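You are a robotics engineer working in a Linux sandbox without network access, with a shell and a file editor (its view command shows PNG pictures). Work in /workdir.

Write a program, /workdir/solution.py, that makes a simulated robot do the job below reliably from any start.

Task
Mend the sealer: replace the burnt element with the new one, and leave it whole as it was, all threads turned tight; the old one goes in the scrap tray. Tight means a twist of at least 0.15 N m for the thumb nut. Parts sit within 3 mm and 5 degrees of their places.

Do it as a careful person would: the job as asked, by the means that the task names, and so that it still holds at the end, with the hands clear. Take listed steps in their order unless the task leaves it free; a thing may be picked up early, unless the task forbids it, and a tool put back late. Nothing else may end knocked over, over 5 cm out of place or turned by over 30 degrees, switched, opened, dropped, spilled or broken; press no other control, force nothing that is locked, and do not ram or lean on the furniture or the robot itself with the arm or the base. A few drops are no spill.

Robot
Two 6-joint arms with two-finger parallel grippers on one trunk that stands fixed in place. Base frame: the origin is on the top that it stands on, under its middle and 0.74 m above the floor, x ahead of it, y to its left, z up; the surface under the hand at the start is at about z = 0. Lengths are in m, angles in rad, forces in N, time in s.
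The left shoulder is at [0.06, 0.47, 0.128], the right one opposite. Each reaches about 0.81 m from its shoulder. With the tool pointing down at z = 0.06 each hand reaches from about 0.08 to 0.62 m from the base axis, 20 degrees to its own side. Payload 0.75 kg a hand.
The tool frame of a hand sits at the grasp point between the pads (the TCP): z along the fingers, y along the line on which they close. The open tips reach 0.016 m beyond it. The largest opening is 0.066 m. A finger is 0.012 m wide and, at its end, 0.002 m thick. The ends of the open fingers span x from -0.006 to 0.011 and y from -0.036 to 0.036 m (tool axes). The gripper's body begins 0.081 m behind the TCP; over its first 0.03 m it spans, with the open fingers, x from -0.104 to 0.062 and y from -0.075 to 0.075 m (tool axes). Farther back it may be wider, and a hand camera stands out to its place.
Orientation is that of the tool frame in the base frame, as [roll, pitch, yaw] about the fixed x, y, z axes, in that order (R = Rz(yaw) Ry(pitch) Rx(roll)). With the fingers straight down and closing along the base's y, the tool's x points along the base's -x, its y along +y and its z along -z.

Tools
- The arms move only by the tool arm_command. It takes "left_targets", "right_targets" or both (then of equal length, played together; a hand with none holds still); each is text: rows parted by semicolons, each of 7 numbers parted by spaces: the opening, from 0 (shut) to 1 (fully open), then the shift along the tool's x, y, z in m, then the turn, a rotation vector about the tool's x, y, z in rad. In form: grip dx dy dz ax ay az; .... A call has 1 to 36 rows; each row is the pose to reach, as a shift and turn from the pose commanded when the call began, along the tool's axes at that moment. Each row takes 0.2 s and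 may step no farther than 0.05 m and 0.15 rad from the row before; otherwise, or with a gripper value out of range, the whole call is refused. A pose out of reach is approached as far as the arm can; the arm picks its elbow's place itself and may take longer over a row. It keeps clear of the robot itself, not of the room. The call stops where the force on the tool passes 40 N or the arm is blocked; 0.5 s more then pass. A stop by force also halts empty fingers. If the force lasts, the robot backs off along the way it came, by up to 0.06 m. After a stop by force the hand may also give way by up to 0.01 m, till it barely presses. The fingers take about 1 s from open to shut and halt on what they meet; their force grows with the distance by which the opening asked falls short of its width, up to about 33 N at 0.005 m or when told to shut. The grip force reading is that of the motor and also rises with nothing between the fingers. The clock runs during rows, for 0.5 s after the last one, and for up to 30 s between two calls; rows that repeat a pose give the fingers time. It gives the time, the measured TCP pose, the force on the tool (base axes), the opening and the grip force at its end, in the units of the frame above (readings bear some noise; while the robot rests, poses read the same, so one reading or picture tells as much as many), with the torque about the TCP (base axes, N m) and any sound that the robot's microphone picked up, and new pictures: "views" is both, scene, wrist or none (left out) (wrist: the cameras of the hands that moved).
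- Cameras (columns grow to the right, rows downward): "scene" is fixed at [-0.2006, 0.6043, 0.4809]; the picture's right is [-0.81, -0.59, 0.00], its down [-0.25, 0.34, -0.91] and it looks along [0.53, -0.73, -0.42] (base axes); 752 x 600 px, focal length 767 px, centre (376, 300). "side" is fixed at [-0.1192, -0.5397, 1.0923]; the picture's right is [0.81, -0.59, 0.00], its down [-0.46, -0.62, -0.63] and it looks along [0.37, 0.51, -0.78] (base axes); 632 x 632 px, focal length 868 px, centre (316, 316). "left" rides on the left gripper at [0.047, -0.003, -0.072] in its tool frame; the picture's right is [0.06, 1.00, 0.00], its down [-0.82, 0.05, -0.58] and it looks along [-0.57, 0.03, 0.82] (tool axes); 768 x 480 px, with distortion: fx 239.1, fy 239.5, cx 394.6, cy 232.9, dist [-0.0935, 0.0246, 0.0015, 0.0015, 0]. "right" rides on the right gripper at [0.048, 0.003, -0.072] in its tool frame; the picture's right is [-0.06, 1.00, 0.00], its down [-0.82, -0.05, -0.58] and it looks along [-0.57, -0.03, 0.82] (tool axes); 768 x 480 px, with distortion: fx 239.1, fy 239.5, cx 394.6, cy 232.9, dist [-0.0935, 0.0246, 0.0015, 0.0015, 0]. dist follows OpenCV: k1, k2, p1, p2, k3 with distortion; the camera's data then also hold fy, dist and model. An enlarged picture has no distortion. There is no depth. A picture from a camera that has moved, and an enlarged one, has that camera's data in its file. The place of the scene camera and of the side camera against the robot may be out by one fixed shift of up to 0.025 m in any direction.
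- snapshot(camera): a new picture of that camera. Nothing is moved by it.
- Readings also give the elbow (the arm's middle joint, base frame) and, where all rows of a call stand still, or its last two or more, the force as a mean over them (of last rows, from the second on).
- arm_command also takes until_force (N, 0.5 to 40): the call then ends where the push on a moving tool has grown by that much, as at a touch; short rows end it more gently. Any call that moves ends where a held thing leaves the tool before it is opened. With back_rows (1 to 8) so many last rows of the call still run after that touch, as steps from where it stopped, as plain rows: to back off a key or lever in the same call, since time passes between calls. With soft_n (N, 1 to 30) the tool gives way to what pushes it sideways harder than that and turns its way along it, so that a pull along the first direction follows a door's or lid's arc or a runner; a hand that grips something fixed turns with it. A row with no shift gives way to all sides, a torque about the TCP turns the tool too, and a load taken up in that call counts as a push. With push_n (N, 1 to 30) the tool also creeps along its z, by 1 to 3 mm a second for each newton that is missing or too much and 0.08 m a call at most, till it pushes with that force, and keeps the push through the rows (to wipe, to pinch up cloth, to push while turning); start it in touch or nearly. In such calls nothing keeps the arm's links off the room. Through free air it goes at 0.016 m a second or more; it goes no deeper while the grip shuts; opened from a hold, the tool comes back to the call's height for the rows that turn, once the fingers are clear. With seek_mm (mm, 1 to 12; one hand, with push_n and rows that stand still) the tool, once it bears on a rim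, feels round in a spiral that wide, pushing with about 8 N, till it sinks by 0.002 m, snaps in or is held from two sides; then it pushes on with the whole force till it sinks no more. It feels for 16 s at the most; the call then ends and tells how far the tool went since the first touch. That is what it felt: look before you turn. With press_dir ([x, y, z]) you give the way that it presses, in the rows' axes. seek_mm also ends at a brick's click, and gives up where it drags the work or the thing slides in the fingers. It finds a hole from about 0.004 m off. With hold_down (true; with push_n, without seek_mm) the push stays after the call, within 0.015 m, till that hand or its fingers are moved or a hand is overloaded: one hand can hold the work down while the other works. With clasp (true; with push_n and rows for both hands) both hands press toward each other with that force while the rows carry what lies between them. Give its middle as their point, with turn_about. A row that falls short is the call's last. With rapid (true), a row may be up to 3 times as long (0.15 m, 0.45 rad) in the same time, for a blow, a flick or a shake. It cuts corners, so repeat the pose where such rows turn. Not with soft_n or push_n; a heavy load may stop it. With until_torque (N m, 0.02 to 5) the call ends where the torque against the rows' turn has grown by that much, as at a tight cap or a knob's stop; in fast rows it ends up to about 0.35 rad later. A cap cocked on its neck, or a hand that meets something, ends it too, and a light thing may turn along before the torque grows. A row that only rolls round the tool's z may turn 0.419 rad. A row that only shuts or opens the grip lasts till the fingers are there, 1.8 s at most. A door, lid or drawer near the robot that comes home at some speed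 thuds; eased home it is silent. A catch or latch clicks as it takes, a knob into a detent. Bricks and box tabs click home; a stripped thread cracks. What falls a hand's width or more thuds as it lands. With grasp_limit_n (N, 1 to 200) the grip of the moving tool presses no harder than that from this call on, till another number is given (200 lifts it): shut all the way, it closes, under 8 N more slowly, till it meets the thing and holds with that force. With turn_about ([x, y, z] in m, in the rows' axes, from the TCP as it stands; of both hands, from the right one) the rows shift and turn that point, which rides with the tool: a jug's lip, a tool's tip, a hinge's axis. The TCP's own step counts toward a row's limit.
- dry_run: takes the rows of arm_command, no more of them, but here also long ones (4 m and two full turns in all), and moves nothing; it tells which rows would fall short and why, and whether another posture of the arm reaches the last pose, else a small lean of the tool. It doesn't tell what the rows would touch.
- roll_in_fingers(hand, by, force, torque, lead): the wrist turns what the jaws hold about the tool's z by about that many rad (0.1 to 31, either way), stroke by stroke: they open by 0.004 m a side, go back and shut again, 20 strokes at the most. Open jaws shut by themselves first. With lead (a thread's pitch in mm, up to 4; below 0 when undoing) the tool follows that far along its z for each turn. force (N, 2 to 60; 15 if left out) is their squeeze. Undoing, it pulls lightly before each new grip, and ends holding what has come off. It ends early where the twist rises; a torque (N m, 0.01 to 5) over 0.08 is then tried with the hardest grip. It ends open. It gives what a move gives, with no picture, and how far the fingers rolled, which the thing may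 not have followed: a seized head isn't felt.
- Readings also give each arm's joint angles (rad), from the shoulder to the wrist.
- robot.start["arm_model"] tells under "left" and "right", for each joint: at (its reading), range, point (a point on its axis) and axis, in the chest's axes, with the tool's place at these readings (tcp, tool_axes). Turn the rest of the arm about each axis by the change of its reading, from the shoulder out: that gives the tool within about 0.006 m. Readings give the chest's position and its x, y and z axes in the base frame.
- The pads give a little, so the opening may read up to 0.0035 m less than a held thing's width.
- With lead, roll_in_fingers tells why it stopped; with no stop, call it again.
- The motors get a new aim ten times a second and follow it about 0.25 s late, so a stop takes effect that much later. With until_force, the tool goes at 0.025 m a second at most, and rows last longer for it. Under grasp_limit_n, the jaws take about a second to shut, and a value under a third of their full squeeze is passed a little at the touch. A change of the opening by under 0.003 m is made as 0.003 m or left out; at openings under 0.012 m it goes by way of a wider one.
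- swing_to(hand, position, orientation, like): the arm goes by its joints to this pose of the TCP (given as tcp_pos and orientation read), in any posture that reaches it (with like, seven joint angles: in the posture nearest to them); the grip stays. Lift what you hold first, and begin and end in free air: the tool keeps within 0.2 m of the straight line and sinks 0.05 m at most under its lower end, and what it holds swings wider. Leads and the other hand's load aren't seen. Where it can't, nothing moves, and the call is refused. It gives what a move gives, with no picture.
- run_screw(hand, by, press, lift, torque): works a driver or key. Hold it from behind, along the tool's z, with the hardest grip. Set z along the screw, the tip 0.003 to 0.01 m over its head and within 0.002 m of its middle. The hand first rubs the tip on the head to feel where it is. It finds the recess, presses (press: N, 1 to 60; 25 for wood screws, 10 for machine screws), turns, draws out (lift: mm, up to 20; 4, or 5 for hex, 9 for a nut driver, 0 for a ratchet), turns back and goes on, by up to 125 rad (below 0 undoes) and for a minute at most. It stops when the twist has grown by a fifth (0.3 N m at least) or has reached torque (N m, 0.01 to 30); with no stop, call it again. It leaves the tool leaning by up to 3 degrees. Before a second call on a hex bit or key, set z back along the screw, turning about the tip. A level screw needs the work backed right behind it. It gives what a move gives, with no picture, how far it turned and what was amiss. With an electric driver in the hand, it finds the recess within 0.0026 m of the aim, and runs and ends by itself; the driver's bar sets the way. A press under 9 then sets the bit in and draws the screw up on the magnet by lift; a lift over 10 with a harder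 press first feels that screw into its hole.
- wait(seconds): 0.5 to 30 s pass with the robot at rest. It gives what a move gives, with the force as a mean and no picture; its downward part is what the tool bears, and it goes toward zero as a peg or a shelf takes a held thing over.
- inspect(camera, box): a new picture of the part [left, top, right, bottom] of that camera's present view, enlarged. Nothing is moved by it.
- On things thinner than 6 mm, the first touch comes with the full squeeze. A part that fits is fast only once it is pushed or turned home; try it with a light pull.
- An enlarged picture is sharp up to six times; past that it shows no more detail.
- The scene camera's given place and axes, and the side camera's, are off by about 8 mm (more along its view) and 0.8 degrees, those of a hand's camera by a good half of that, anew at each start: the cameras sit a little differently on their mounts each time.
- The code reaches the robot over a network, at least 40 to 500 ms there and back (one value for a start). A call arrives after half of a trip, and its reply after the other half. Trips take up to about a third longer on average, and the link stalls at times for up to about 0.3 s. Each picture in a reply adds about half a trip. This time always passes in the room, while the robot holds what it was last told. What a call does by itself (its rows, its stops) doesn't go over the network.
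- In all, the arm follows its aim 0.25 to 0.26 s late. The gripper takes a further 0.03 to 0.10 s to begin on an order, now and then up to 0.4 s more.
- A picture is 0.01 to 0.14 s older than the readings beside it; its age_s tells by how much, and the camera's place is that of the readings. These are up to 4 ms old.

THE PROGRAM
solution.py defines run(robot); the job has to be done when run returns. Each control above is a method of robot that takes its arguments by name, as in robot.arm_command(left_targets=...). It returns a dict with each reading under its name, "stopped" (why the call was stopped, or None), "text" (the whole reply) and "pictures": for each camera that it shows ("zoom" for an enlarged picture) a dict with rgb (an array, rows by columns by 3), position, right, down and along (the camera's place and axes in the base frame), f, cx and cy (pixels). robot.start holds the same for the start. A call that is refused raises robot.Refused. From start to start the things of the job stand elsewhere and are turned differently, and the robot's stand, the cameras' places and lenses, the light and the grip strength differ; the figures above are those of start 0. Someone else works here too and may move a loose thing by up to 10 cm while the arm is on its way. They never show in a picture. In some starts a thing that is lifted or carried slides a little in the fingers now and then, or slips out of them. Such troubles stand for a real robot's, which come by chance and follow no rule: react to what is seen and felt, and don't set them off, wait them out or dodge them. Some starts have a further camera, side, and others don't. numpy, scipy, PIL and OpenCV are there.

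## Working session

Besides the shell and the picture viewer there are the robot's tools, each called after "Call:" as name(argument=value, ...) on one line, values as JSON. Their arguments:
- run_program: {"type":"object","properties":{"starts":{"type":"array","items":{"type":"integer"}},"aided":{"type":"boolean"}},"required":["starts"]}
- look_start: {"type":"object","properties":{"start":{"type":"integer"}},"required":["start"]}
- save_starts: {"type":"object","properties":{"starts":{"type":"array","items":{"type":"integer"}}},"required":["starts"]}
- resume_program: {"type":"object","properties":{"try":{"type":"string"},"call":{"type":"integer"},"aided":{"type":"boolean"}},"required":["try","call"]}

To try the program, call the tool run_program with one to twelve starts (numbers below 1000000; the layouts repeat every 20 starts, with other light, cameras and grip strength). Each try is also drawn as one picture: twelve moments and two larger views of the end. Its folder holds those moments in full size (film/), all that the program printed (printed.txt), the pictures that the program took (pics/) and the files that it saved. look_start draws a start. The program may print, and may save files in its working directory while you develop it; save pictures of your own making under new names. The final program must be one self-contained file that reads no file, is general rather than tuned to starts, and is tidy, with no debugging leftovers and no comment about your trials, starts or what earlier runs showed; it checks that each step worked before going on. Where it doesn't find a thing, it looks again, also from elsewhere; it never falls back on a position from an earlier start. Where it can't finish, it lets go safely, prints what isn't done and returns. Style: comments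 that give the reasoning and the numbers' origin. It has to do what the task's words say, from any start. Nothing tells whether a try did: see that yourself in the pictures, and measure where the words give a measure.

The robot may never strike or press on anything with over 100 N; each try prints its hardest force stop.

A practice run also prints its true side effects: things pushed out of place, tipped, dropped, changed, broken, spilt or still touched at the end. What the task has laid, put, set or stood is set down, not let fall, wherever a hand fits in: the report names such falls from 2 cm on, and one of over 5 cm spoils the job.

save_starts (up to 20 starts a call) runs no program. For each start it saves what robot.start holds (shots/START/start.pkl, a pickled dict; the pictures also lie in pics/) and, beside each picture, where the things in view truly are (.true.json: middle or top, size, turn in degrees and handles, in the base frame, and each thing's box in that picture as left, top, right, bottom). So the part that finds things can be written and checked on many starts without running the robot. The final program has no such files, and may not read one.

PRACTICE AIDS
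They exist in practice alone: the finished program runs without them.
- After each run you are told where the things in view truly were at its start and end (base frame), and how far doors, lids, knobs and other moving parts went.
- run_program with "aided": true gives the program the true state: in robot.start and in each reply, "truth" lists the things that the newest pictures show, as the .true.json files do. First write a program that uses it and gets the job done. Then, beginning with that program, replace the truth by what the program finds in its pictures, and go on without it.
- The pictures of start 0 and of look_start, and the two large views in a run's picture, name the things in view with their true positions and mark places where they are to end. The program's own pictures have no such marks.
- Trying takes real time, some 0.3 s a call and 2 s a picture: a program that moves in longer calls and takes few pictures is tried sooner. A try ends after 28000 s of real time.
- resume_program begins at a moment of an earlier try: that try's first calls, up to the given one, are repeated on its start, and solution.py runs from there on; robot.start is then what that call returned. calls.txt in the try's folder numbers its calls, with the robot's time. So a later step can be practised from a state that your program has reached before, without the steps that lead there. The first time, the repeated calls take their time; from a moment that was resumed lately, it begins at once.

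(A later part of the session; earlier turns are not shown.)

```bash
cd /workdir; cat src/d_hand.py
```

```text
# ---------------------------------------------------------------------------------------------
# An arm: its kinematics, what its readings are worth, and how to bring it somewhere exactly
# ---------------------------------------------------------------------------------------------

JOINTS = [0, 1, 3, 4, 5, 6]  # of the seven listed, the third does not move
SHOULDER, ELBOW, ROLL = 1, 2, 5
FULL_GAP = 66 * MM


class Chain:
    """An arm's kinematics in the base frame, from robot.start['arm_model']."""

    def __init__(self, start, side):
        model, chest = start['arm_model'][side], np.array(start['chest position'])
        self.zero = np.array(model['at'])[JOINTS]
        self.points = np.array(model['point'])[JOINTS] + chest
        self.axes = unit(np.array(model['axis'])[JOINTS])
        self.range = np.array(model['range'])[JOINTS]
        self.tool = pose(np.array(model['tcp']) + chest, squared_up(model['tool_axes']))

    def solve(self, q):
        """The tool's pose, and a point and the direction of each joint's axis."""
        t, points, axes = np.eye(4), [], []
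        for point, axis, turn in zip(self.points, self.axes, rot(self.axes * (q - self.zero)[:, None])):
            points.append(apply(t, point))
            axes.append(t[:3, :3] @ axis)
            t = t @ pose(point - turn @ point, turn)
        return t @ self.tool, np.array(points), np.array(axes)

    def forward(self, q):
        return self.solve(q)[0]

    def jacobian(self, q, about=(0, 0, 0)):
        tool, points, axes = self.solve(q)
        return np.r_[np.cross(axes, apply(tool, about) - points).T, axes.T]

    def inverse(self, goal, q):
        """The joint angles near q that give the pose, or None."""
        for _ in range(40):
            error = twist(self.forward(q), goal)
            if abs(error).max() < 1e-6:
                return q
            jacobian = self.jacobian(q)
            step = np.linalg.solve(jacobian.T @ jacobian + 1e-6 * np.eye(6), jacobian.T @ error)
            q = q + step * min(1, 0.4 / abs(step).max())
        return None

    def weight(self, q):
        """About what torque (N m) the arm's weight puts on each joint: 8 N at each link's middle."""
        tool, points, axes = self.solve(q)
        links = {1: points[1] + points[2], 2: points[2] + points[4], 4: points[4] + tool[:3, 3]}
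        return np.array([sum(axes[j] @ np.cross(ends / 2 - points[j], -8 * Z)
                             for k, ends in links.items() if k >= j) for j in range(6)])


class Hand:
    """One arm with its gripper and camera. Poses given to it and by it are true poses in the sealer's frame.

    The readings are off by up to a centimetre and some degrees. A Kalman filter learns why from every
    sight of the sealer; its state is the joints' offsets (6), their sag under weight (6), the error in the
    sealer's place (6), and the error in the camera's seat about the fingertips (6)."""

    # A joint comes to rest off its command by a bias, less its friction on the side from which it came, give or
    # take the scatter (rad; measured in free moves). The bias changes with the posture, and is learnt as it goes.
    BIAS = np.array([2, 9, 1, -6, 2, 4]) * 1e-3
    FRICTION = np.array([3, 19, 7, 2.5, 3, 2.5]) * 1e-3
    SCATTER = np.array([1.6, 2.5, 2.8, 1.8, 2.2, 2]) * 1e-3
    # The shortest step that breaks a joint loose for sure.
    RUN_UP = np.array([7, 5, 6, 12, 12, 12]) * 1e-3

    def __init__(self, robot, side):
        self.robot, self.side = robot, side
        self.facing = 90 * DEG if side == 'right' else -90 * DEG  # the yaw with the camera toward its shoulder
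        self.chain = Chain(robot.start, side)
        self.take(robot.start)
        self.commanded, self.opening = self.read, 1.0
        self.mount = inv(self.read) @ View(robot.start['pictures'][side]).camera
        self.from_base = np.eye(4)
        self.bias = self.BIAS.copy()
        self.idle_twists = []  # what the wrist's own friction reads as, rolling clockwise
        self.state = np.zeros(24)
        self.doubt = np.diag(np.r_[[0.035] * 6, 0, 0.004, 0.006, 0.01, 0.01, 0,
                                   0.02, 0.02, 0.002, 0.004, 0.004, 0.03, [0.0003] * 3, [0.01] * 3] ** 2)
        self.seen_at = self.q

    # -- what the arm knows of itself --

    def take(self, reply):
        self.reply = reply
        self.read = pose(reply[self.side + '_tcp_pos'],
                         Rotation.from_euler('xyz', reply[self.side + '_orientation']).as_matrix())
        coarse = np.array(reply[self.side + '_joint angles'])[JOINTS]
        fine = self.chain.inverse(self.read, coarse)
        self.q = coarse if fine is None else fine
        self.gap = reply[self.side + '_finger_gap']
        self.force = np.array(reply[self.side + '_wrist_force'])
        self.twist = -self.read[:3, 2] @ reply[self.side + '_ft_torque']

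    def tool_at(self, q, state=None):
        state = self.state if state is None else state
        bent = q + state[:6] + state[6:12] * self.chain.weight(q)
        return small(state[12:18]) @ self.from_base @ self.chain.forward(bent)

    def seat(self, state=None):
        state = self.state if state is None else state
        return pose(TIP * Z) @ small(state[18:]) @ pose(-TIP * Z) @ self.mount

    @property
    def tool(self):
        return self.tool_at(self.q)

    @property
    def place(self):
        return self.tool[:3, 3]

    def joints_for(self, goal):
        """The joint readings at which the tool truly has this pose, or None if it is out of reach."""
        wanted = inv(small(self.state[12:18]) @ self.from_base) @ goal
        # Start from the usual posture, turned toward the goal, so that the elbow stays up.
        seed = self.chain.zero.copy()
        tool, points, axes = self.chain.solve(seed)
        old, new = tool[:3, 3] - points[0], wanted[:3, 3] - points[0]
        seed[0] += axes[0, 2] * (np.arctan2(new[1], new[0]) - np.arctan2(old[1], old[0]))
        seed[ROLL] += axes[ROLL] @ twist(self.chain.forward(seed), wanted)[3:]
        bent = self.chain.inverse(wanted, seed)
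        if bent is None:
            return None
        q = bent - self.state[:6]
        q = q - self.state[6:12] * self.chain.weight(q - self.state[6:12] * self.chain.weight(q))
        q[ROLL] = (q[ROLL] + np.pi) % (2 * np.pi) - np.pi
        return q if (q > self.chain.range[:, 0]).all() and (q < self.chain.range[:, 1]).all() else None

    def must_reach(self, goal):
        q = self.joints_for(goal)
        if q is None:
            raise Setback(f'the {self.side} hand cannot reach where it has to go')
        return q

    def ease(self, goal):
        """How far the elbow is still bent at a pose (rad); 0 if it is out of reach."""
        q = self.joints_for(goal)
        return 0 if q is None else q[ELBOW]

    def within_reach(self, goal):
        """The pose, drawn toward the shoulder as far as it takes to keep the elbow bent."""
        for _ in range(15):
            if self.ease(goal) > 0.45:
                break
            goal = pose(5 * MM * unit((apply(self.from_base, self.chain.points[0]) - goal[:3, 3]) * (X + Y))) @ goal
        return goal

    def solids(self, q, gap):
        """The corners of the convex parts of the arm, the gripper and its fingers at these joint angles."""
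        _, points, axes = self.chain.solve(q)
        tool, to_sealer = self.tool_at(q), self.tool_at(q) @ inv(self.chain.forward(q))
        solids = [apply(tool, corners_of(part)) for part in GRIPPER] + [apply(tool, hull) for hull in finger_hulls(gap)]
        for link, joint, following in ((UPPER_ARM, 1, 2), (FOREARM, 2, 4)):
            along = unit(points[following] - points[joint])
            solids.append(apply(to_sealer @ pose(points[joint], np.c_[along, axes[joint], np.cross(along, axes[joint])]), link))
        return solids

    # -- looking --

    def view(self, around=None, width=200):
        """A picture from the hand's camera: the whole, or `width` pixels of it round a point, enlarged."""
        if around is None:
            reply = self.reply if self.side in self.reply.get('pictures', {}) else self.robot.snapshot(camera=self.side)
            picture = reply['pictures'][self.side]
            self.reply = {}
        else:
            whole = View(self.robot.start['pictures'][self.side])
            whole.camera = self.tool @ self.seat()
            half = np.array([width, width * whole.height / whole.width]) / 2
            middle = np.clip(whole.pixels(np.array(around)), half, np.array([whole.width, whole.height]) - half)
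            box = [int(v) for v in np.r_[middle - half, middle + half]]
            picture = self.robot.inspect(camera=self.side, box=box)['pictures']['zoom']
        view = View(picture)
        view.close, view.camera = True, self.tool @ self.seat()
        blocked = np.zeros(view.blocked.shape, np.uint8)
        for hull in finger_hulls(self.gap):
            corners = view.project(apply(inv(self.seat()), hull))
            cv2.fillConvexPoly(blocked, cv2.convexHull(corners.astype(np.int32)), 1)
        rim = int(view.focal[0] / 239 * 2 + 1) * 2 + 1
        view.blocked = cv2.dilate(blocked, np.ones((rim, rim), np.uint8)) > 0
        # What the filter's state leaves out grows with the way that the arm has come since its last look.
        drift = 0.0007 + 0.004 * min(1, np.linalg.norm(self.q - self.seen_at))
        self.doubt[:6, :6] += np.diag(np.array([0.5, 0.5, 0.7, 1, 1, 1]) * drift) ** 2
        self.seen_at = self.q
        view.picture = picture  # DEV
        return view

    def find_fingers(self):
        """Find where the camera sits against the fingertips: it differs by millimetres at each start."""
        view = self.view(apply(self.tool, [0, 0, 0.005]), 280)
        view.blocked[:] = False
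        fit = Fit([view], lambda eye: finger_edges(self.gap), self.tool, spread_of(6 * MM, 0.005), 22)
        note('fingers', self.side, ps(inv(self.tool) @ fit.pose), '%.2f' % fit.share)  # DEV
        if fit.share > 0.85:
            self.mount = inv(fit.pose) @ view.camera
        return fit.share > 0.85

    def camera(self, state):
        return self.tool_at(self.q, state) @ self.seat(state)

    def slope(self, placed):
        """How a thing at this pose would seem to shift and turn for an error in each part of the state."""
        seen = inv(placed) @ self.camera(self.state)
        return np.stack([six(seen @ inv(self.camera(self.state + 1e-5 * e)) @ placed) / 1e-5 for e in np.eye(24)], 1)

    def doubt_about(self, placed):
        slope = self.slope(placed)
        return slope @ self.doubt @ slope.T

    def learn(self, view, fit):
        """Learn where the hand truly is from a fit in the view just taken, whose spread included the hand's doubt.
        Gives the fitted pose as the corrected hand sees it."""
        gain = self.doubt @ self.slope(fit.expected).T @ np.linalg.inv(fit.prior)
        self.state = self.state + gain @ six(inv(fit.expected) @ fit.pose)
        self.doubt = self.doubt - gain @ (fit.prior - fit.spread) @ gain.T
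        seen, view.camera = inv(view.camera) @ fit.pose, self.camera(self.state)
        return view.camera @ seen

    def rebase(self, sealer):
        """Take note that the sealer has been found at this pose, and not where it was thought to be."""
        self.from_base = inv(sealer) @ small(self.state[12:18]) @ self.from_base
        self.state[12:18] = 0
        self.jolted(8 * MM)

    def jolted(self, shift=1.5 * MM):
        """The sealer is light: any touch may have moved it by about so much."""
        self.doubt[12:18, 12:18] += spread_of([shift, shift, 0], [0, 0, shift / 0.15])

    # -- moving --

    def send(self, poses, opening=None):
        """Play commanded poses (as the robot reads them): a row each, or more where a step is too long."""
        self.opening = self.opening if opening is None else min(1.0, opening / FULL_GAP)
        steps = []
        for a, b in zip([self.commanded] + poses, poses):
            step = six(inv(a) @ b)
            only_rolls = abs(step[[0, 1, 3, 4]]).max() < 1e-4
            count = 1 + int(max(np.linalg.norm(step[:3]) / 0.045, np.linalg.norm(step[3:]) / (0.4 if only_rolls else 0.14)))
            steps += [a @ small(step * (k + 1) / count) for k in range(count)]
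        while steps:
            rows, steps = [np.round(six(inv(self.commanded) @ p), 6) for p in steps[:36]], steps[36:]
            text = '; '.join(' '.join(f'{v:.6f}' for v in (self.opening, *row)) for row in rows)
            reply = self.robot.arm_command(**{self.side + '_targets': text})
            self.take(reply)
            self.commanded = self.commanded @ small(rows[-1])
            if reply['stopped']:
                note('STOP', reply['stopped'])  # DEV
                self.commanded = self.read
                raise Setback(f'the {self.side} hand was {reply["stopped"]}')

    def follow(self, route, opening=None):
        """Pass through joint angles. Each joint's command runs ahead by its friction on the side to which it
        is going; a joint that has no way to go is commanded to the middle of its friction, and stays."""
        way, poses = np.zeros(6), []
        for a, b in zip([self.q] + route, route):
            way = np.clip(way + (b - a) / 0.004, -1, 1)
            command = b - self.bias + way * self.FRICTION
            poses.append(self.chain.forward(command))
        self.send(poses + poses[-1:], opening)
        watch(self, route)  # DEV
        MOVES.append((self.side, route[-1], way, command, self.q, len(route), route[-1] - route[max(0, len(route) - 3)], True))  # DEV

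    def move(self, *goals, step=25 * MM, opening=None):
        """Go in straight lines through true poses; the wrist turns as the joints do."""
        route = [self.q]
        for goal in goals:
            a, b = route[-1], self.must_reach(goal)
            first, last = self.chain.forward(a)[:3, 3], self.chain.forward(b)[:3, 3]
            turn = max(np.linalg.norm((self.chain.jacobian(q) @ (b - a))[3:]) for q in (a, b))
            count = 1 + int(max(np.linalg.norm(last - first) / step, turn / 0.12))
            for u in np.arange(1, count + 1) / count:
                near = a + (b - a) * u
                q = self.chain.inverse(pose(first + (last - first) * u, self.chain.forward(near)[:3, :3]), near)
                route.append(near if q is None else q)
            route.append(b)  # a row of rest, or the trailing arm would cut the corner
        self.follow(route[1:-1], opening)

    def sunk(self, q, depth):
        """The joint angles after the tool has sunk. At the sealer's height the shoulder alone swings it nearly
        straight down, while the other joints stay stuck and so keep its aim. Lower down it takes all of them."""
        jacobian = self.chain.jacobian(q)
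        swing = jacobian[:3, SHOULDER]
        if np.linalg.norm(swing[:2]) < 0.2 * abs(swing[2]) or q[ELBOW] < 0.8:
            return q - np.eye(6)[SHOULDER] * depth / swing[2]
        return q - np.linalg.solve(jacobian, np.eye(6)[2]) * depth

    def over(self, goal, height):
        """The joint angles from which the tool sinks by this height to a pose."""
        return self.sunk(self.must_reach(goal), -height)

    def sink(self, depth, step=2 * MM):
        count = 1 + int(abs(depth) / step)
        self.follow([self.sunk(self.q, depth * (k + 1) / count) for k in range(count)])

    def grip(self, gap):
        """Set the fingers to a gap while the joints rest in the middle of their friction."""
        self.follow([self.q], gap)

    def settle(self, wanted, tolerance, about=(0, 0, 0), tries=4):
        """Bring the joints to angles, within a tolerance for the shift and turn of the point `about`.

        A joint sticks until its command is several milliradians off and then jumps, so it cannot take a small step.
        The joints that help most back off and come in again, while the others stay stuck where they are."""
        for attempt in range(tries + 1):
            q = self.q
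            slope = np.kron(np.eye(2), self.from_base[:3, :3]) @ self.chain.jacobian(q, about) / np.array(tolerance)[:, None]
            error = slope @ (wanted - q)
            if np.linalg.norm(error) < 1 or attempt == tries:
                return
            options = []
            for moving in itertools.product((False, True), repeat=6):
                if any(moving):
                    moving, change = np.array(moving), np.zeros(6)
                    change[moving] = np.linalg.lstsq(slope[:, moving], error, rcond=None)[0]
                    cost = np.sum((error - slope @ change) ** 2) + np.sum((slope * self.SCATTER * moving) ** 2)
                    options.append((cost, moving, change))
            _, moving, change = min(options, key=lambda option: option[0])
            # A short step is made by going past the mark and coming back; the shoulder does so from above.
            short = abs(change) < self.RUN_UP
            way = np.where((change < 0) ^ short, -1, 1)
            way[SHOULDER] = 1 if short[SHOULDER] else way[SHOULDER]
            way, mark = way * moving, q + change - self.bias
            away = np.where(short, mark - way * (self.RUN_UP + self.FRICTION), q - self.bias + way * self.FRICTION)
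            there = mark + way * self.FRICTION
            self.send([self.chain.forward(command) for command in (away, away, there - way * 0.003, there, there)])
            self.bias += 0.4 * moving * np.clip(self.q - q - change, -0.008, 0.008)
            SETTLES.append((self.side, q, change, way, short, there, self.q, self.bias.copy()))  # DEV
            detail('  settle %.1f' % np.linalg.norm(error), mm(change), 'miss', mm(self.q - q - change), '-> %.1f' % np.linalg.norm(slope @ (wanted - self.q)))  # DEV

    def roll(self, angle, bearing=0.0, advance=0.0, step=0.35):
        """Turn the wrist alone to a joint angle. With bearing 1 the shoulder is about to slide down, with -1 up;
        the command advances along the fingers during the turn."""
        command = self.q - self.bias
        command[SHOULDER] += bearing * self.FRICTION[SHOULDER]
        first, turn = self.chain.forward(command), angle - command[ROLL]
        count = 1 + int(abs(turn) / step)
        self.send([first @ flat(advance * u * Z, turn * u) for u in np.r_[np.arange(count + 1) / count, 1]])

        if self.opening > 0 and turn > 1:
            self.idle_twists.append(self.twist)
```

```bash
cd /workdir; sed -n 1,320p src/e_job.py
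```

```text
# ---------------------------------------------------------------------------------------------
# The things
# ---------------------------------------------------------------------------------------------

class Part:
    """A thing that lies somewhere in the sealer's frame, or rides in a hand."""

    symmetry, swing, blur = np.pi, 90 * DEG, 2.5 * MM  # the last two say how it is searched for
    end, lean = 1, 0.0

    def __init__(self, name, shape, boxes, placed, levels=(), seen=True):
        """`levels` are the heights that its top may have when it lies loose."""
        self.name, self.shape, self.boxes, self.levels = name, shape, boxes, levels
        self.hand, self.held, self.lying = None, None, placed
        self.level = placed[2, 3]  # the height of its top where what it lies on fixes that, else None
        self.seen, self.seated = seen, False

    @property
    def pose(self):
        return self.lying if self.hand is None else self.hand.tool @ self.held

    @pose.setter
    def pose(self, placed):
        if self.hand is None:
            self.lying = placed
        else:
            self.held = inv(self.hand.tool) @ placed

    @property
    def place(self):
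        return self.pose[:3, 3]

    def hold(self):
        """The tool's pose on the part. The fingers close across it, off its middle and toward one `end`,
        so that the camera looks down the hole there."""
        return downward([0, -self.end * self.offset, TIP - self.bite], self.end * 90 * DEG)

    def grasp(self, hand):
        """The tool's pose for taking it. A leaning tool rolls the part square to its pads as they shut."""
        middle = pose(self.boxes[0][0, 2] / 2 * Z)
        return self.pose @ middle @ pose(axes=rot(-self.lean * Y)) @ inv(middle) @ self.hold()

    def taken_by(self, hand):
        self.hand, self.held, self.seated = hand, inv(self.hold()), False

    def left_at(self, level):
        self.lying, self.hand, self.level, self.lean = self.pose, None, level, 0.0

    def tool_for(self, placed):
        """The tool's pose that brings the held part to a pose."""
        return placed @ inv(self.held)

    def guesses(self, placed):
        """Where a fit should begin. Long edges say nothing of a slide along them, or a rocking in the fingers."""
        pivot = pose(-self.end * self.offset * Y)
        rocked = [pivot @ pose(axes=rot(angle * DEG * X)) @ inv(pivot) for angle in (-3.5, 3.5) if self.hand]
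        return [placed @ change for change in [pose(slide * MM * Y) for slide in (0, -4, 4, -9, 9)] + rocked]

    def error(self):
        """How far its holes are from their places at the worst, sideways and upward."""
        apart = apply(self.pose, self.holes) - apply(self.seat, self.holes)
        return np.linalg.norm(apart[:, :2], axis=1).max(), apart[:, 2].max()


# Of each kind of part: `bite` is how far the fingertips reach below its top. It meets its pins or studs at `entry`
# above its seat, and then goes down by `drop`. `tolerance` is for its shift and turn on the way there, and is less
# than half of the play. `loose` is how far it may sit from its usual place in the fingers.

class Tray(Part):
    blur, offset = 5 * MM, 0.0


class Element(Part):
    width, opening, bite, offset = 14 * MM, 30 * MM, 6 * MM, 40 * MM
    seat, holes = flat([0, 0, 73 * MM]), ELEMENT_HOLES
    entry = drop = PIN_TOP - 64 * MM
    aside = flat([24 * MM, 0, 67 * MM])
    loose = spread_of([0.7 * MM, 5 * MM, 3 * MM], np.array([4, 0.7, 0.8]) * DEG)
    tolerance = [0.7 * MM, 0.7 * MM, 2 * MM, 1.2 * DEG, 2 * DEG, 0.45 * DEG]


class Cover(Part):
    symmetry, swing = 2 * np.pi, 60 * DEG
    width, opening, bite, offset = 25 * MM, 40 * MM, 9 * MM, 20 * MM
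    seat, holes = flat([0, 0, 77 * MM]), COVER_HOLES
    entry = drop = STUD_TOP - 58 * MM
    aside = flat([-0.11, 0, 19 * MM])
    loose = spread_of([0.7 * MM, 5 * MM, 3 * MM], np.array([4, 2, 0.8]) * DEG)
    tolerance = [0.8 * MM, 0.8 * MM, 2 * MM, 1.2 * DEG, 1.5 * DEG, 0.6 * DEG]


class Nut(Part):
    symmetry, swing = np.pi / 6, 0.0
    width, bite = 25 * MM, 8 * MM
    holes = np.zeros((1, 3))
    entry, drop = STUD_TOP - 61 * MM, 4.5 * MM  # the thread begins 4.5 mm below the stud's tip
    loose = spread_of([3 * MM, 0.7 * MM, 2 * MM], np.array([1.5, 1.5, 8]) * DEG)
    tolerance = [0.55 * MM, 0.55 * MM, 2 * MM, 1.5 * DEG, 1.5 * DEG, 20 * DEG]

    def __init__(self, name, stud, aside):
        self.seat, self.aside = flat(stud + 79 * MM * Z), flat([*aside, 18 * MM])
        super().__init__(name, nut_edges, [NUT * [0.95, 0.95, 1]], self.seat, np.array([18, 77, 95]) * MM)
        self.level = None

    @property
    def opening(self):
        """On its stud, a finger opened any wider would not pass between it and the cover's channel."""
        return 31 * MM if np.linalg.norm(self.place - self.seat[:3, 3]) < 15 * MM else 42 * MM

    def hold(self):
        """On two of its flats."""
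        return downward([0, 0, TIP - self.bite], self.symmetry / 2)

    def grasp(self, hand):
        yaw = hand.facing + wrapped(yaw_of(self.pose) + self.symmetry / 2, self.symmetry)
        return downward(self.place + (TIP - self.bite) * Z, yaw)

    def tool_for(self, placed):
        turn = self.hand.facing + np.pi - yaw_of(placed @ inv(self.held))
        return placed @ flat([0, 0, 0], turn) @ inv(self.held)

    def guesses(self, placed):
        return [placed @ flat([0, 0, 0], turn * DEG) for turn in (0, 10, -10)]


# ---------------------------------------------------------------------------------------------
# The job
# ---------------------------------------------------------------------------------------------

# How far a part may be from where it was last seen: lying on a known level, and as a nut on its thread.
LYING = spread_of([5 * MM, 5 * MM, 0.7 * MM], np.array([0.3, 0.3, 5]) * DEG)
ON_THREAD = spread_of([1.5 * MM, 1.5 * MM, 2 * MM], np.array([0.5, 0.5, 12]) * DEG)
ROUGHLY = [1.2 * MM, 1.2 * MM, 1.8 * MM, 2 * DEG, 2 * DEG, 2 * DEG]  # tolerance of a grasp
TRAVEL = 135 * MM  # height of the grasp point at which fingers and load clear the nuts by 2 cm
STROKE = 2.75      # the wrist rolls from -3.05 to 3.05 rad; the rest is kept for finding the nut's flats
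TIGHT = 0.25       # N m: the 0.15 asked for, and three times the scatter of the reading


class Job:
    def __init__(self, robot):
        self.robot = robot
        self.left, self.right, self.working = Hand(robot, 'left'), Hand(robot, 'right'), None
        self.sealer = Part('sealer', sealer_edges, [BODY], np.eye(4))
        self.hinge = [Part('posts', None, [POSTS], np.eye(4)), Part('lever', None, [LEVER], LEVER_OPEN)]
        self.cover = Cover('cover', cover_edges, [CHANNEL, FLANGE], Cover.seat, np.array([19, 77]) * MM)
        self.nuts = [Nut('thumb nut at the hinge', STUDS[0], (-0.118, -0.14)),
                     Nut('thumb nut at the front', STUDS[1], (-0.168, -0.14))]
        self.burnt = Element('burnt element', burnt_element_edges, [ELEMENT], Element.seat, np.array([13, 70]) * MM)
        # Until they have been seen, these two poses only say on which side of the sealer the search begins.
        self.fresh = Element('new element', new_element_edges, [ELEMENT], flat([0.13, 0, 0]), np.array([25, 9, 70]) * MM, False)
        self.tray = Tray('scrap tray', tray_edges, [TRAY], flat([0, 0.24, 0], 90 * DEG), [25 * MM], False)
        self.loose = [self.cover, self.burnt, self.fresh, self.tray, *self.nuts]
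        for part in (self.cover, self.burnt, *self.nuts):
            part.seated = True

    # -- seeing --

    def hidden(self, points, eye, itself=None):
        """Which points other things hide from the eye."""
        hidden = np.zeros(len(points), bool)
        for part in [self.sealer] + self.hinge + self.loose:
            if part is not itself and part.seen:
                to_part = inv(part.pose)
                for low, high in part.boxes:
                    hidden |= behind(apply(to_part, points), apply(to_part, eye), low - MM * (X + Y), high + MM * (X + Y))
        return hidden

    def in_sight(self, part, placed):
        """The part's shape, at about this pose, less the edges that are hidden."""
        def shape(eye):
            edges = part.shape(eye)
            return edges.keep(~self.hidden(apply(placed, edges.points), apply(placed, eye), part))
        return shape

    def landmarks(self, eye):
        """What a hand steers by: the sealer, and the cover while that sits on it."""
        edges = self.in_sight(self.sealer, np.eye(4))(eye)
        if self.cover.seated:
            placed = self.cover.pose
            edges.include(self.in_sight(self.cover, placed)(apply(inv(placed), eye)), placed)
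        return edges

    def look(self, hand, shape=None, around=None):
        """Take a picture and steer by the sealer in it. The view is `steady` if the sealer was found there."""
        def fit_sealer():
            spread = hand.doubt_about(np.eye(4))
            reach = np.clip(3 * np.sqrt(np.trace(spread[:3, :3])) * 239 / view.camera[2, 3], 6, 30)
            return Fit([view], shape or self.landmarks, np.eye(4), spread, reach)

        view = hand.view(around)
        fit, doubt = fit_sealer(), hand.doubt.copy()
        if fit.share < 0.85 and fit.visible > 50:
            hand.jolted(8 * MM)  # perhaps the sealer has been moved
            other = fit_sealer()
            if other.share > 0.85 and other.count > 1.15 * fit.count:
                note('  SEALER MOVED %.2f %d' % (fit.share, fit.count))  # DEV
                fit = other
            else:
                hand.doubt = doubt
        view.steady = fit.share > 0.6 and fit.count > 25
        old = hand.place  # DEV
        shown('look', view, hand, fit)  # DEV
        if view.steady:
            hand.learn(view, fit)
        note('look', len(LOG) - 1, hand.side[0], '%.2f %d' % (fit.share, fit.count), 'moved', mm(hand.place - old), tl(hand.tool), 'gap %.1f' % (hand.gap * 1e3), sealer_truth(self.robot))  # DEV
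        return view

    def fit_part(self, hand, part, view, places, reach=8):
        """The best fit of a part from any of the poses."""
        fits = []
        for placed in places:
            if part.hand is hand:
                expected, spread = hand.tool @ inv(part.hold()), part.loose
            else:
                expected, spread = placed, hand.doubt_about(placed) + (ON_THREAD if part.level is None else LYING)
            fits += [Fit([view], self.in_sight(part, placed), expected, spread, reach, guess) for guess in part.guesses(placed)]
        return max(fits, key=lambda fit: fit.count * fit.share)

    def candidates(self, part, view, around, radius, swing):
        eye = view.camera[:3, 3]
        return search(view, part.shape(apply(inv(around), eye)), around, radius, swing, part.blur,
                      lambda points: self.hidden(points, eye, part))

    def measure(self, hand, part, view):
        """See exactly where a part is that is about where it should be."""
        placed = part.pose if part.hand else levelled(part.pose, part.level or part.place[2])
        fit = self.fit_part(hand, part, view, [placed])
        if fit.share < 0.8:
            if part.hand:
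                other = self.fit_part(hand, part, view, [placed], 20)
            else:
                other = self.fit_part(hand, part, view, self.candidates(part, view, placed, 25 * MM, part.swing / 6))
            fit = max(fit, other, key=lambda fit: fit.count * fit.share)
        good = fit.share > 0.62 and fit.count > 25
        shown(part.name, view, None, fit)  # DEV
        old = part.pose  # DEV
        if good:
            part.pose = fit.pose if part.hand else hand.learn(view, fit)
        note('  measure' if good else '  MISS', part.name, '%.2f %d' % (fit.share, fit.count), ps(part.pose if good else fit.pose), 'moved', mm(fit.pose[:3, 3] - old[:3, 3]), 'held ' + ps(part.hold() @ part.held) if part.hand else '', truth_of(self.robot, part))  # DEV
        return good

    def check(self, hand, *parts):
        view = self.look(hand)
        for part in parts:
            if not (view.steady if part is self.sealer else self.measure(hand, part, view)):
                part.seen = part.seated or part.hand is not None or part is self.sealer
                raise Setback(f'the {part.name} is not where it was')

    def find_sealer(self, views, expected, radius):
        """The sealer's level pose in the frame of the views' cameras, or None."""
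        top = Edges()
        top.rectangle(*BODY, 0, blue)
        fits = [Fit([view], self.landmarks, raised(placed, -50 * MM), spread_of([0.02, 0.02, 0.01], [0.015, 0.015, 0.1]), 16)
                for view in views
                for placed in search(view, top, raised(expected, 50 * MM), radius, 40 * DEG, 7 * MM)]
        best = max(fits, key=lambda fit: fit.count * fit.share)
        note('sealer', '%.2f %d' % (best.share, best.count), ps(best.pose))  # DEV
        return levelled(best.pose, 0) if best.share > 0.65 and best.count > 90 else None

    def vantages(self, hand):
        """Places to look from that keep clear of the sealer's lever, each with the spot that it sees best."""
        y = -0.04 if hand is self.right else 0.1
        places = [((-0.01, y), downward([-0.02, y, 0.185])),
                  ((-0.13, y), downward([-0.125, y, 0.175])),
                  ((-0.15, y - 0.06), downward([-0.16, y - 0.06, 0.15], hand.facing)),
                  ((0.14, y), downward([0.03, y, 0.15], 0, 30 * DEG)),
                  ((0.15, y - 0.06), downward([0.08, y + 0.04, 0.15], -60 * DEG)),
                  ((0.15, y + 0.12), downward([0.04, y + 0.04, 0.15], 45 * DEG, 20 * DEG))]
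        if hand is self.left:
            places += [((0, 0.22), downward([0.02, 0.22, 0.18], -90 * DEG)),
                       ((0, 0.33), downward([0.02, 0.33, 0.18], -90 * DEG))]
        return [(np.array(spot), hand.within_reach(goal)) for spot, goal in places]

    def survey(self, hand):
        """Bring a hand over the sealer and find out where it is."""
        for _, goal in self.vantages(hand)[:4]:
            self.travel(hand, goal, FULL_GAP if hand.opening > 0 else None)
            found = self.find_sealer([hand.view()], np.eye(4), 0.14)
            if found is not None:
                hand.rebase(found)
                if self.look(hand).steady:
                    return
        raise Setback('the sealer cannot be seen')

    def find(self, hand, part):
        """Look for a part from one place after another, first from near where it should be."""
        for spot, goal in sorted(self.vantages(hand), key=lambda place: np.linalg.norm(place[0] - part.place[:2])):
            self.travel(hand, goal, FULL_GAP if hand.opening > 0 else None)
            view = self.look(hand)
            for level in part.levels:
                part.level = level
                around = flat([*spot, level], 90 * DEG if part is self.tray else 0)
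                fit = self.fit_part(hand, part, view, self.candidates(part, view, around, 0.18, part.swing), 5)
                note('  find', part.name, mm(level), '%.2f %d' % (fit.share, fit.count), ps(fit.pose), truth_of(self.robot, part))  # DEV
                shown(part.name, view, None, fit)  # DEV
                if fit.share > 0.62 and fit.count > 0.45 * len(part.shape(Z).points):
                    part.pose, part.seen = hand.learn(view, fit), True
                    return
        raise Setback(f'the {part.name} cannot be found')

    # -- handling --

    def travel(self, hand, goal, opening=None):
        """Up, across and down to a pose."""
        height = max(TRAVEL, min(hand.place[2], goal[2, 3]))
        way = [raised(t, height - t[2, 3]) for t in (hand.tool, goal) if t[2, 3] < height - 5 * MM] + [goal]
        hand.move(*[hand.within_reach(t) for t in way], opening=opening)

    def park(self, hand):
        self.travel(hand, downward([-0.14, -0.16, 0.19], 90 * DEG) if hand is self.right else downward([-0.1, 0.32, 0.22]))

    def use(self, hand):
        """One hand works at a time, and the other waits out of its way."""
        if hand is not self.working:
            self.park(self.working)
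            self.working = hand
            self.survey(hand)
        return hand
```

```bash
cd /workdir; sed -n 320,620p src/e_job.py
```

```text
    def room(self, hand, tool, gap):
        """How far the arm keeps from the sealer's long edges at a pose; little or less if it can hardly reach it."""
        q = hand.joints_for(tool)
        if q is None:
            return -1
        edges = [apply(part.pose, np.linspace([x, low[1], z], [x, high[1], z], 40))
                 for part in [self.sealer] + self.hinge for low, high in part.boxes
                 for x in (low[0], high[0]) for z in (low[2], high[2])]
        return min([0.08 * (q[ELBOW] - 0.35)] + [distance(solid, np.concatenate(edges)) for solid in hand.solids(q, gap)])

    def choose_grasp(self, element, hands):
        """Stretched over the sealer, the right elbow comes down by the lever. The other end of the element, or a lean
        of the tool toward the robot, keeps it clear. Of the grasps with room enough, the plainest is taken."""
        def merit(option):
            hand, element.end, element.lean = option
            room = min(self.room(hand, raised(element.grasp(hand), height), element.opening) for height in (0, 45 * MM))
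            awkward = abs(element.lean) / (5 * DEG) + (element.end * hand.facing < 0) + (hand is not self.working)
            return min(room, 15 * MM) - awkward * MM

        hand, element.end, element.lean = max(itertools.product(hands, (1, -1), np.arange(-5, 21, 5) * DEG), key=merit)
        note('grasp', hand.side, element.end, dg(element.lean), mm(merit((hand, element.end, element.lean))))  # DEV
        return hand

    def let_go(self, hand, part, level):
        hand.grip(part.opening)
        part.left_at(level)
        hand.jolted()
        hand.sink(-part.bite - 8 * MM, 4 * MM)

    def close_on(self, hand, part):
        """Bring the open fingers round a part, looking at it all the way, and shut them."""
        self.travel(hand, raised(part.grasp(hand), 45 * MM), part.opening)
        self.check(hand, part)
        hover = part.bite + 9 * MM
        hand.move(hand.tool_at(hand.over(part.grasp(hand), hover)), step=10 * MM)
        self.check(hand, part)
        hand.settle(hand.over(part.grasp(hand), hover), ROUGHLY)
        hand.sink(hand.place[2] - part.grasp(hand)[2, 3], 3 * MM)
        self.check(hand, part)
        hand.settle(hand.must_reach(part.grasp(hand)), ROUGHLY, tries=3)
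        note('  grasp off by', ps(inv(part.grasp(hand)) @ hand.tool))  # DEV
        hand.grip(0)
        hand.jolted()
        note('  gap', mm(hand.gap))  # DEV
        if abs(hand.gap - part.width) > 4 * MM:
            raise Setback(f'the fingers missed the {part.name}')

    def lift(self, hand, part, height):
        part.taken_by(hand)
        hand.sink(-height)
        hand.move(raised(hand.tool, 15 * MM), step=8 * MM)
        self.check(hand, part)

    def take(self, part, *hands):
        """Have a part in one of the hands, wherever it is now."""
        if part.hand is None:
            if not part.seen:
                self.find(self.use(hands[0]), part)
            hand = self.use(self.choose_grasp(part, hands) if isinstance(part, Element) else hands[0])
            self.close_on(hand, part)
            self.lift(hand, part, part.entry + 3 * MM if part.seated else 5 * MM)
        return part.hand

    def set_down(self, hand, part, spot, *beside):
        """Lay a held part at a spot. If it goes in the tray, the spot is given in the tray's frame."""
        def goal():
            return levelled(beside[0].pose @ spot, spot[2, 3]) if beside else spot

        for height in (0.1, 0.03) if beside else (0.03,):
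            self.travel(hand, raised(part.tool_for(goal()), height)) if height > 0.05 or not beside else hand.move(raised(part.tool_for(goal()), height))
            self.check(hand, part, *beside)
        hand.move(hand.tool_at(hand.over(part.tool_for(goal()), 9 * MM)), step=7 * MM)
        hand.sink(part.place[2] - spot[2, 3] + 2 * MM)
        note('  set down', ps(inv(goal()) @ part.pose), hand.force)  # DEV
        self.let_go(hand, part, spot[2, 3])
        self.check(hand, part, *beside)

    def sight(self, hand, part):
        """From high enough to see past a held part, find the sealer afresh. A nut's tightening can shift the cover
        in its holes, so the cover counts as a landmark only once it has been measured against the bare stud."""
        hand.jolted(3 * MM)
        sealer_alone = self.in_sight(self.sealer, np.eye(4))
        view = self.look(hand, sealer_alone)
        if self.cover.seated and view.steady:
            self.look(hand, sealer_alone, part.seat[:3, 3] * (X + Y) + STUD_TOP * Z)
            view.camera = hand.camera(hand.state)
            self.measure(hand, self.cover, view)
        self.check(hand, self.sealer, part)

    def mount(self, hand, part):
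        """Lower a held part over its pins or studs. If it fails twice, the aim is tried a little to each side."""
        for nudge in (0 * X, 0 * X, Y, -Y, X, -X):
            entry = pose(nudge * MM) @ raised(part.seat, part.entry)
            self.travel(hand, raised(part.tool_for(entry), 42 * MM))
            self.sight(hand, part)
            hand.move(hand.tool_at(hand.over(part.tool_for(entry), 8 * MM)), step=8 * MM)
            for _ in range(6):
                self.check(hand, self.sealer, part)
                before = hand.q
                hand.settle(hand.over(part.tool_for(entry), 6 * MM), part.tolerance, part.held[:3, 3], 5)
                if hand.q is before:
                    break
            gap = part.place[2] - entry[2, 3]
            note('  aim', ps(inv(entry) @ hand.tool_at(hand.sunk(hand.q, gap)) @ part.held), 'hover', mm(gap))  # DEV
            hand.sink(gap + part.drop + 2 * MM, 1.5 * MM)
            hand.jolted()
            self.check(hand, part)
            left = part.error()[1] - (part.entry - part.drop)
            note('  mounted' if left < 0.55 * part.drop else '  NOT MOUNTED', mm(left), hand.force)  # DEV
            if left < min(0.55 * part.drop, 4 * MM):
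                return
            hand.sink(-part.drop - 4 * MM)
        raise Setback(f'the {part.name} does not go on')

    def put_on(self, part, *hands):
        """Put the element or the cover in its place, and see that it sits there once it is let go."""
        if not part.seated:
            hand = self.take(part, *hands)
            self.mount(hand, part)
            self.let_go(hand, part, part.seat[2, 3])
        self.check(self.working, part)
        sideways, upward = part.error()
        note('  seated', mm([sideways, upward]))  # DEV
        part.seated = sideways < 3 * MM and upward < 2.5 * MM
        if not part.seated:
            raise Setback(f'the {part.name} does not sit in its place')

    # -- turning nuts --

    def regrip(self, hand, nut, angle):
        """Open, roll the wrist back to about a joint angle, see where the nut has got to, and take it by its flats."""
        hand.grip(nut.opening)
        hand.roll(angle)
        if not self.measure(hand, nut, hand.view(nut.place, 140)):
            hand.roll(angle / 2)  # the lamp's glare may be off the nut from another side
            self.check(hand, nut)
        wanted = hand.must_reach(nut.grasp(hand))
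        wanted[ROLL] = angle + wrapped(wanted[ROLL] - angle, nut.symmetry)
        hand.roll(wanted[ROLL])
        hand.settle(wanted, ROUGHLY, tries=3)
        hand.grip(0)
        note('  nut in tool', mm(apply(inv(hand.tool), nut.place)), 'gap', mm(hand.gap))  # DEV
        if abs(hand.gap - nut.width) > 4 * MM:
            raise Setback(f'the fingers missed the {nut.name}')

    def unscrew(self, hand, nut):
        """A stroke raises the nut by 0.9 mm, until it runs off its thread 6.5 mm above its seat. When three sights
        in a row show it within two strokes of that, the last half turn can lift it."""
        heights = []
        while len(heights) < 3 or min(heights[-3:]) < 5.5 * MM:
            if len(heights) >= 13:
                if np.median(heights[-5:]) > 4.5 * MM:
                    break
                raise Setback(f'the {nut.name} does not come off')
            hand.roll(-STROKE, -0.5)
            self.regrip(hand, nut, STROKE)
            heights.append(nut.error()[1])
        note('heights', mm(heights))  # DEV
        hand.roll(0, -0.5)
        hand.roll(-1.5, -1, -10 * MM, 0.14)
        nut.taken_by(hand)
        self.check(hand, nut)
        if nut.error()[1] < nut.entry - 1.5 * MM:
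            hand.roll(hand.q[ROLL])
            nut.left_at(None)
            nut.seated = True
            raise Setback(f'the {nut.name} is still on its thread')
        self.lift(hand, nut, 3 * MM)

    def screw_down(self, hand, nut):
        """Whole strokes, and short steps over the last 2 mm: the twist rises by 0.1 N m in 0.1 rad once the nut is
        home, and at about 0.55 N m the pads ride over its corners."""
        idle = np.median(hand.idle_twists)
        for _ in range(14):
            if nut.error()[1] > 2 * MM:
                hand.roll(STROKE, 1, 1 * MM)
                note('  stroke twist %.2f idle %.2f' % (hand.twist, idle))  # DEV
            else:
                twists = []  # DEV
                while hand.q[ROLL] < STROKE:
                    hand.roll(hand.q[ROLL] + (0.1 if hand.twist - idle > 0.07 else 0.25), 0.5)
                    twists.append(hand.twist)  # DEV
                    if hand.twist - idle > TIGHT:
                        note('twists', np.round(twists, 2))  # DEV
                        self.let_go(hand, nut, None)
                        return self.check(hand, nut)
            self.regrip(hand, nut, -STROKE)
        raise Setback(f'the {nut.name} does not get tight')

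    # -- the steps: each can be begun again from wherever a setback has left things --

    def find_the_sealer(self):
        pictures = self.robot.start['pictures']
        for _ in range(3):
            found = self.find_sealer([View(picture) for picture in pictures.values()], flat([0.3, 0, 0]), 0.2)
            if found is not None:
                for hand in (self.left, self.right):
                    hand.rebase(found)
                self.working = self.left
                return
            for hand in (self.left, self.right):
                hand.move(downward([0.16, hand.place[1], max(hand.place[2], 0.2) + 0.02]))
            pictures = {camera: self.robot.snapshot(camera=camera)['pictures'][camera] for camera in pictures}
        raise Setback('the sealer cannot be seen')

    def get_ready(self):
        """The black fingers show best against the bare table."""
        for hand, y in ((self.left, 0.25), (self.right, -0.05)):
            for x, yaw in ((-0.14, 0), (-0.17, 0), (-0.14, hand.facing)):
                self.travel(hand, downward([x, y, 0.2], yaw), FULL_GAP)
                if hand.find_fingers():
                    break
            else:
                raise Setback(f'the {hand.side} camera does not show its fingertips')
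        self.check(self.use(self.right), self.sealer, self.cover)

    def take_nut_off(self, nut):
        hand = self.use(self.right)
        if nut.seated:
            self.close_on(hand, nut)
            self.unscrew(hand, nut)
        self.set_down(self.take(nut, hand), nut, nut.aside)

    def take_cover_off(self):
        self.set_down(self.take(self.cover, self.right), self.cover, self.cover.aside)

    def scrap_element(self):
        if not self.tray.seen:
            self.find(self.use(self.left), self.tray)
        hand = self.take(self.burnt, self.left)
        self.set_down(hand, self.burnt, flat([0, 0, TRAY_FLOOR - ELEMENT[0, 2]]), self.tray)
        inside = apply(inv(self.tray.pose) @ self.burnt.pose, corners_of(ELEMENT))
        if (abs(inside[:, :2]) > TRAY[1, :2]).any():
            raise Setback('the burnt element is not in the tray')

    def put_nut_on(self, nut):
        hand = self.use(self.right)
        if nut.seated:
            self.close_on(hand, nut)
        else:
            self.mount(self.take(nut, hand), nut)
            nut.left_at(None)
            nut.seated = True
        self.screw_down(hand, nut)

    def steps(self):
        return [('find the sealer', self.find_the_sealer),
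                ('get the hands ready', self.get_ready),
                *[(f'take off the {nut.name}', partial(self.take_nut_off, nut)) for nut in self.nuts],
                ('take off the cover', self.take_cover_off),
                ('put the burnt element in the scrap tray', self.scrap_element),
                ('put in the new element', partial(self.put_on, self.fresh, self.right, self.left)),
                ('put the cover back', partial(self.put_on, self.cover, self.right)),
                *[(f'screw the {nut.name} back on', partial(self.put_nut_on, nut)) for nut in self.nuts[::-1]],
                ('take the hands clear', lambda: self.park(self.working))]

    # -- when something has gone wrong --

    def load(self):
        """The part that the working hand still holds. One that has slipped out has to be looked for."""
        for part in self.loose:
            if part.hand is not None:
                if part.hand.gap > part.width - 5 * MM and part.hand.opening == 0:
                    return part
                part.left_at(part.levels[0])
                part.seen = False
        return None

    def recover(self):
        """Come clear of whatever the hand is at, and find the sealer again."""
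        hand = self.working
        if hand is not None:
            hand.take(self.robot.wait(seconds=1))
            if self.load() is None and hand.opening == 0:
                hand.grip(min(hand.gap + 7 * MM, 31 * MM))
            if hand.place[2] < TRAVEL:
                hand.sink(-15 * MM)
            self.survey(hand)

    def give_up(self):
        """Lay down what is held, and take the hand clear."""
        if self.working is not None:
            for step in (self.recover,
                         lambda: self.load() and self.set_down(self.working, self.load(), self.load().aside),
                         lambda: self.park(self.working)):
                try:
                    step()
                except (Setback, self.robot.Refused) as trouble:
                    print(f'While stopping: {trouble}.')
```

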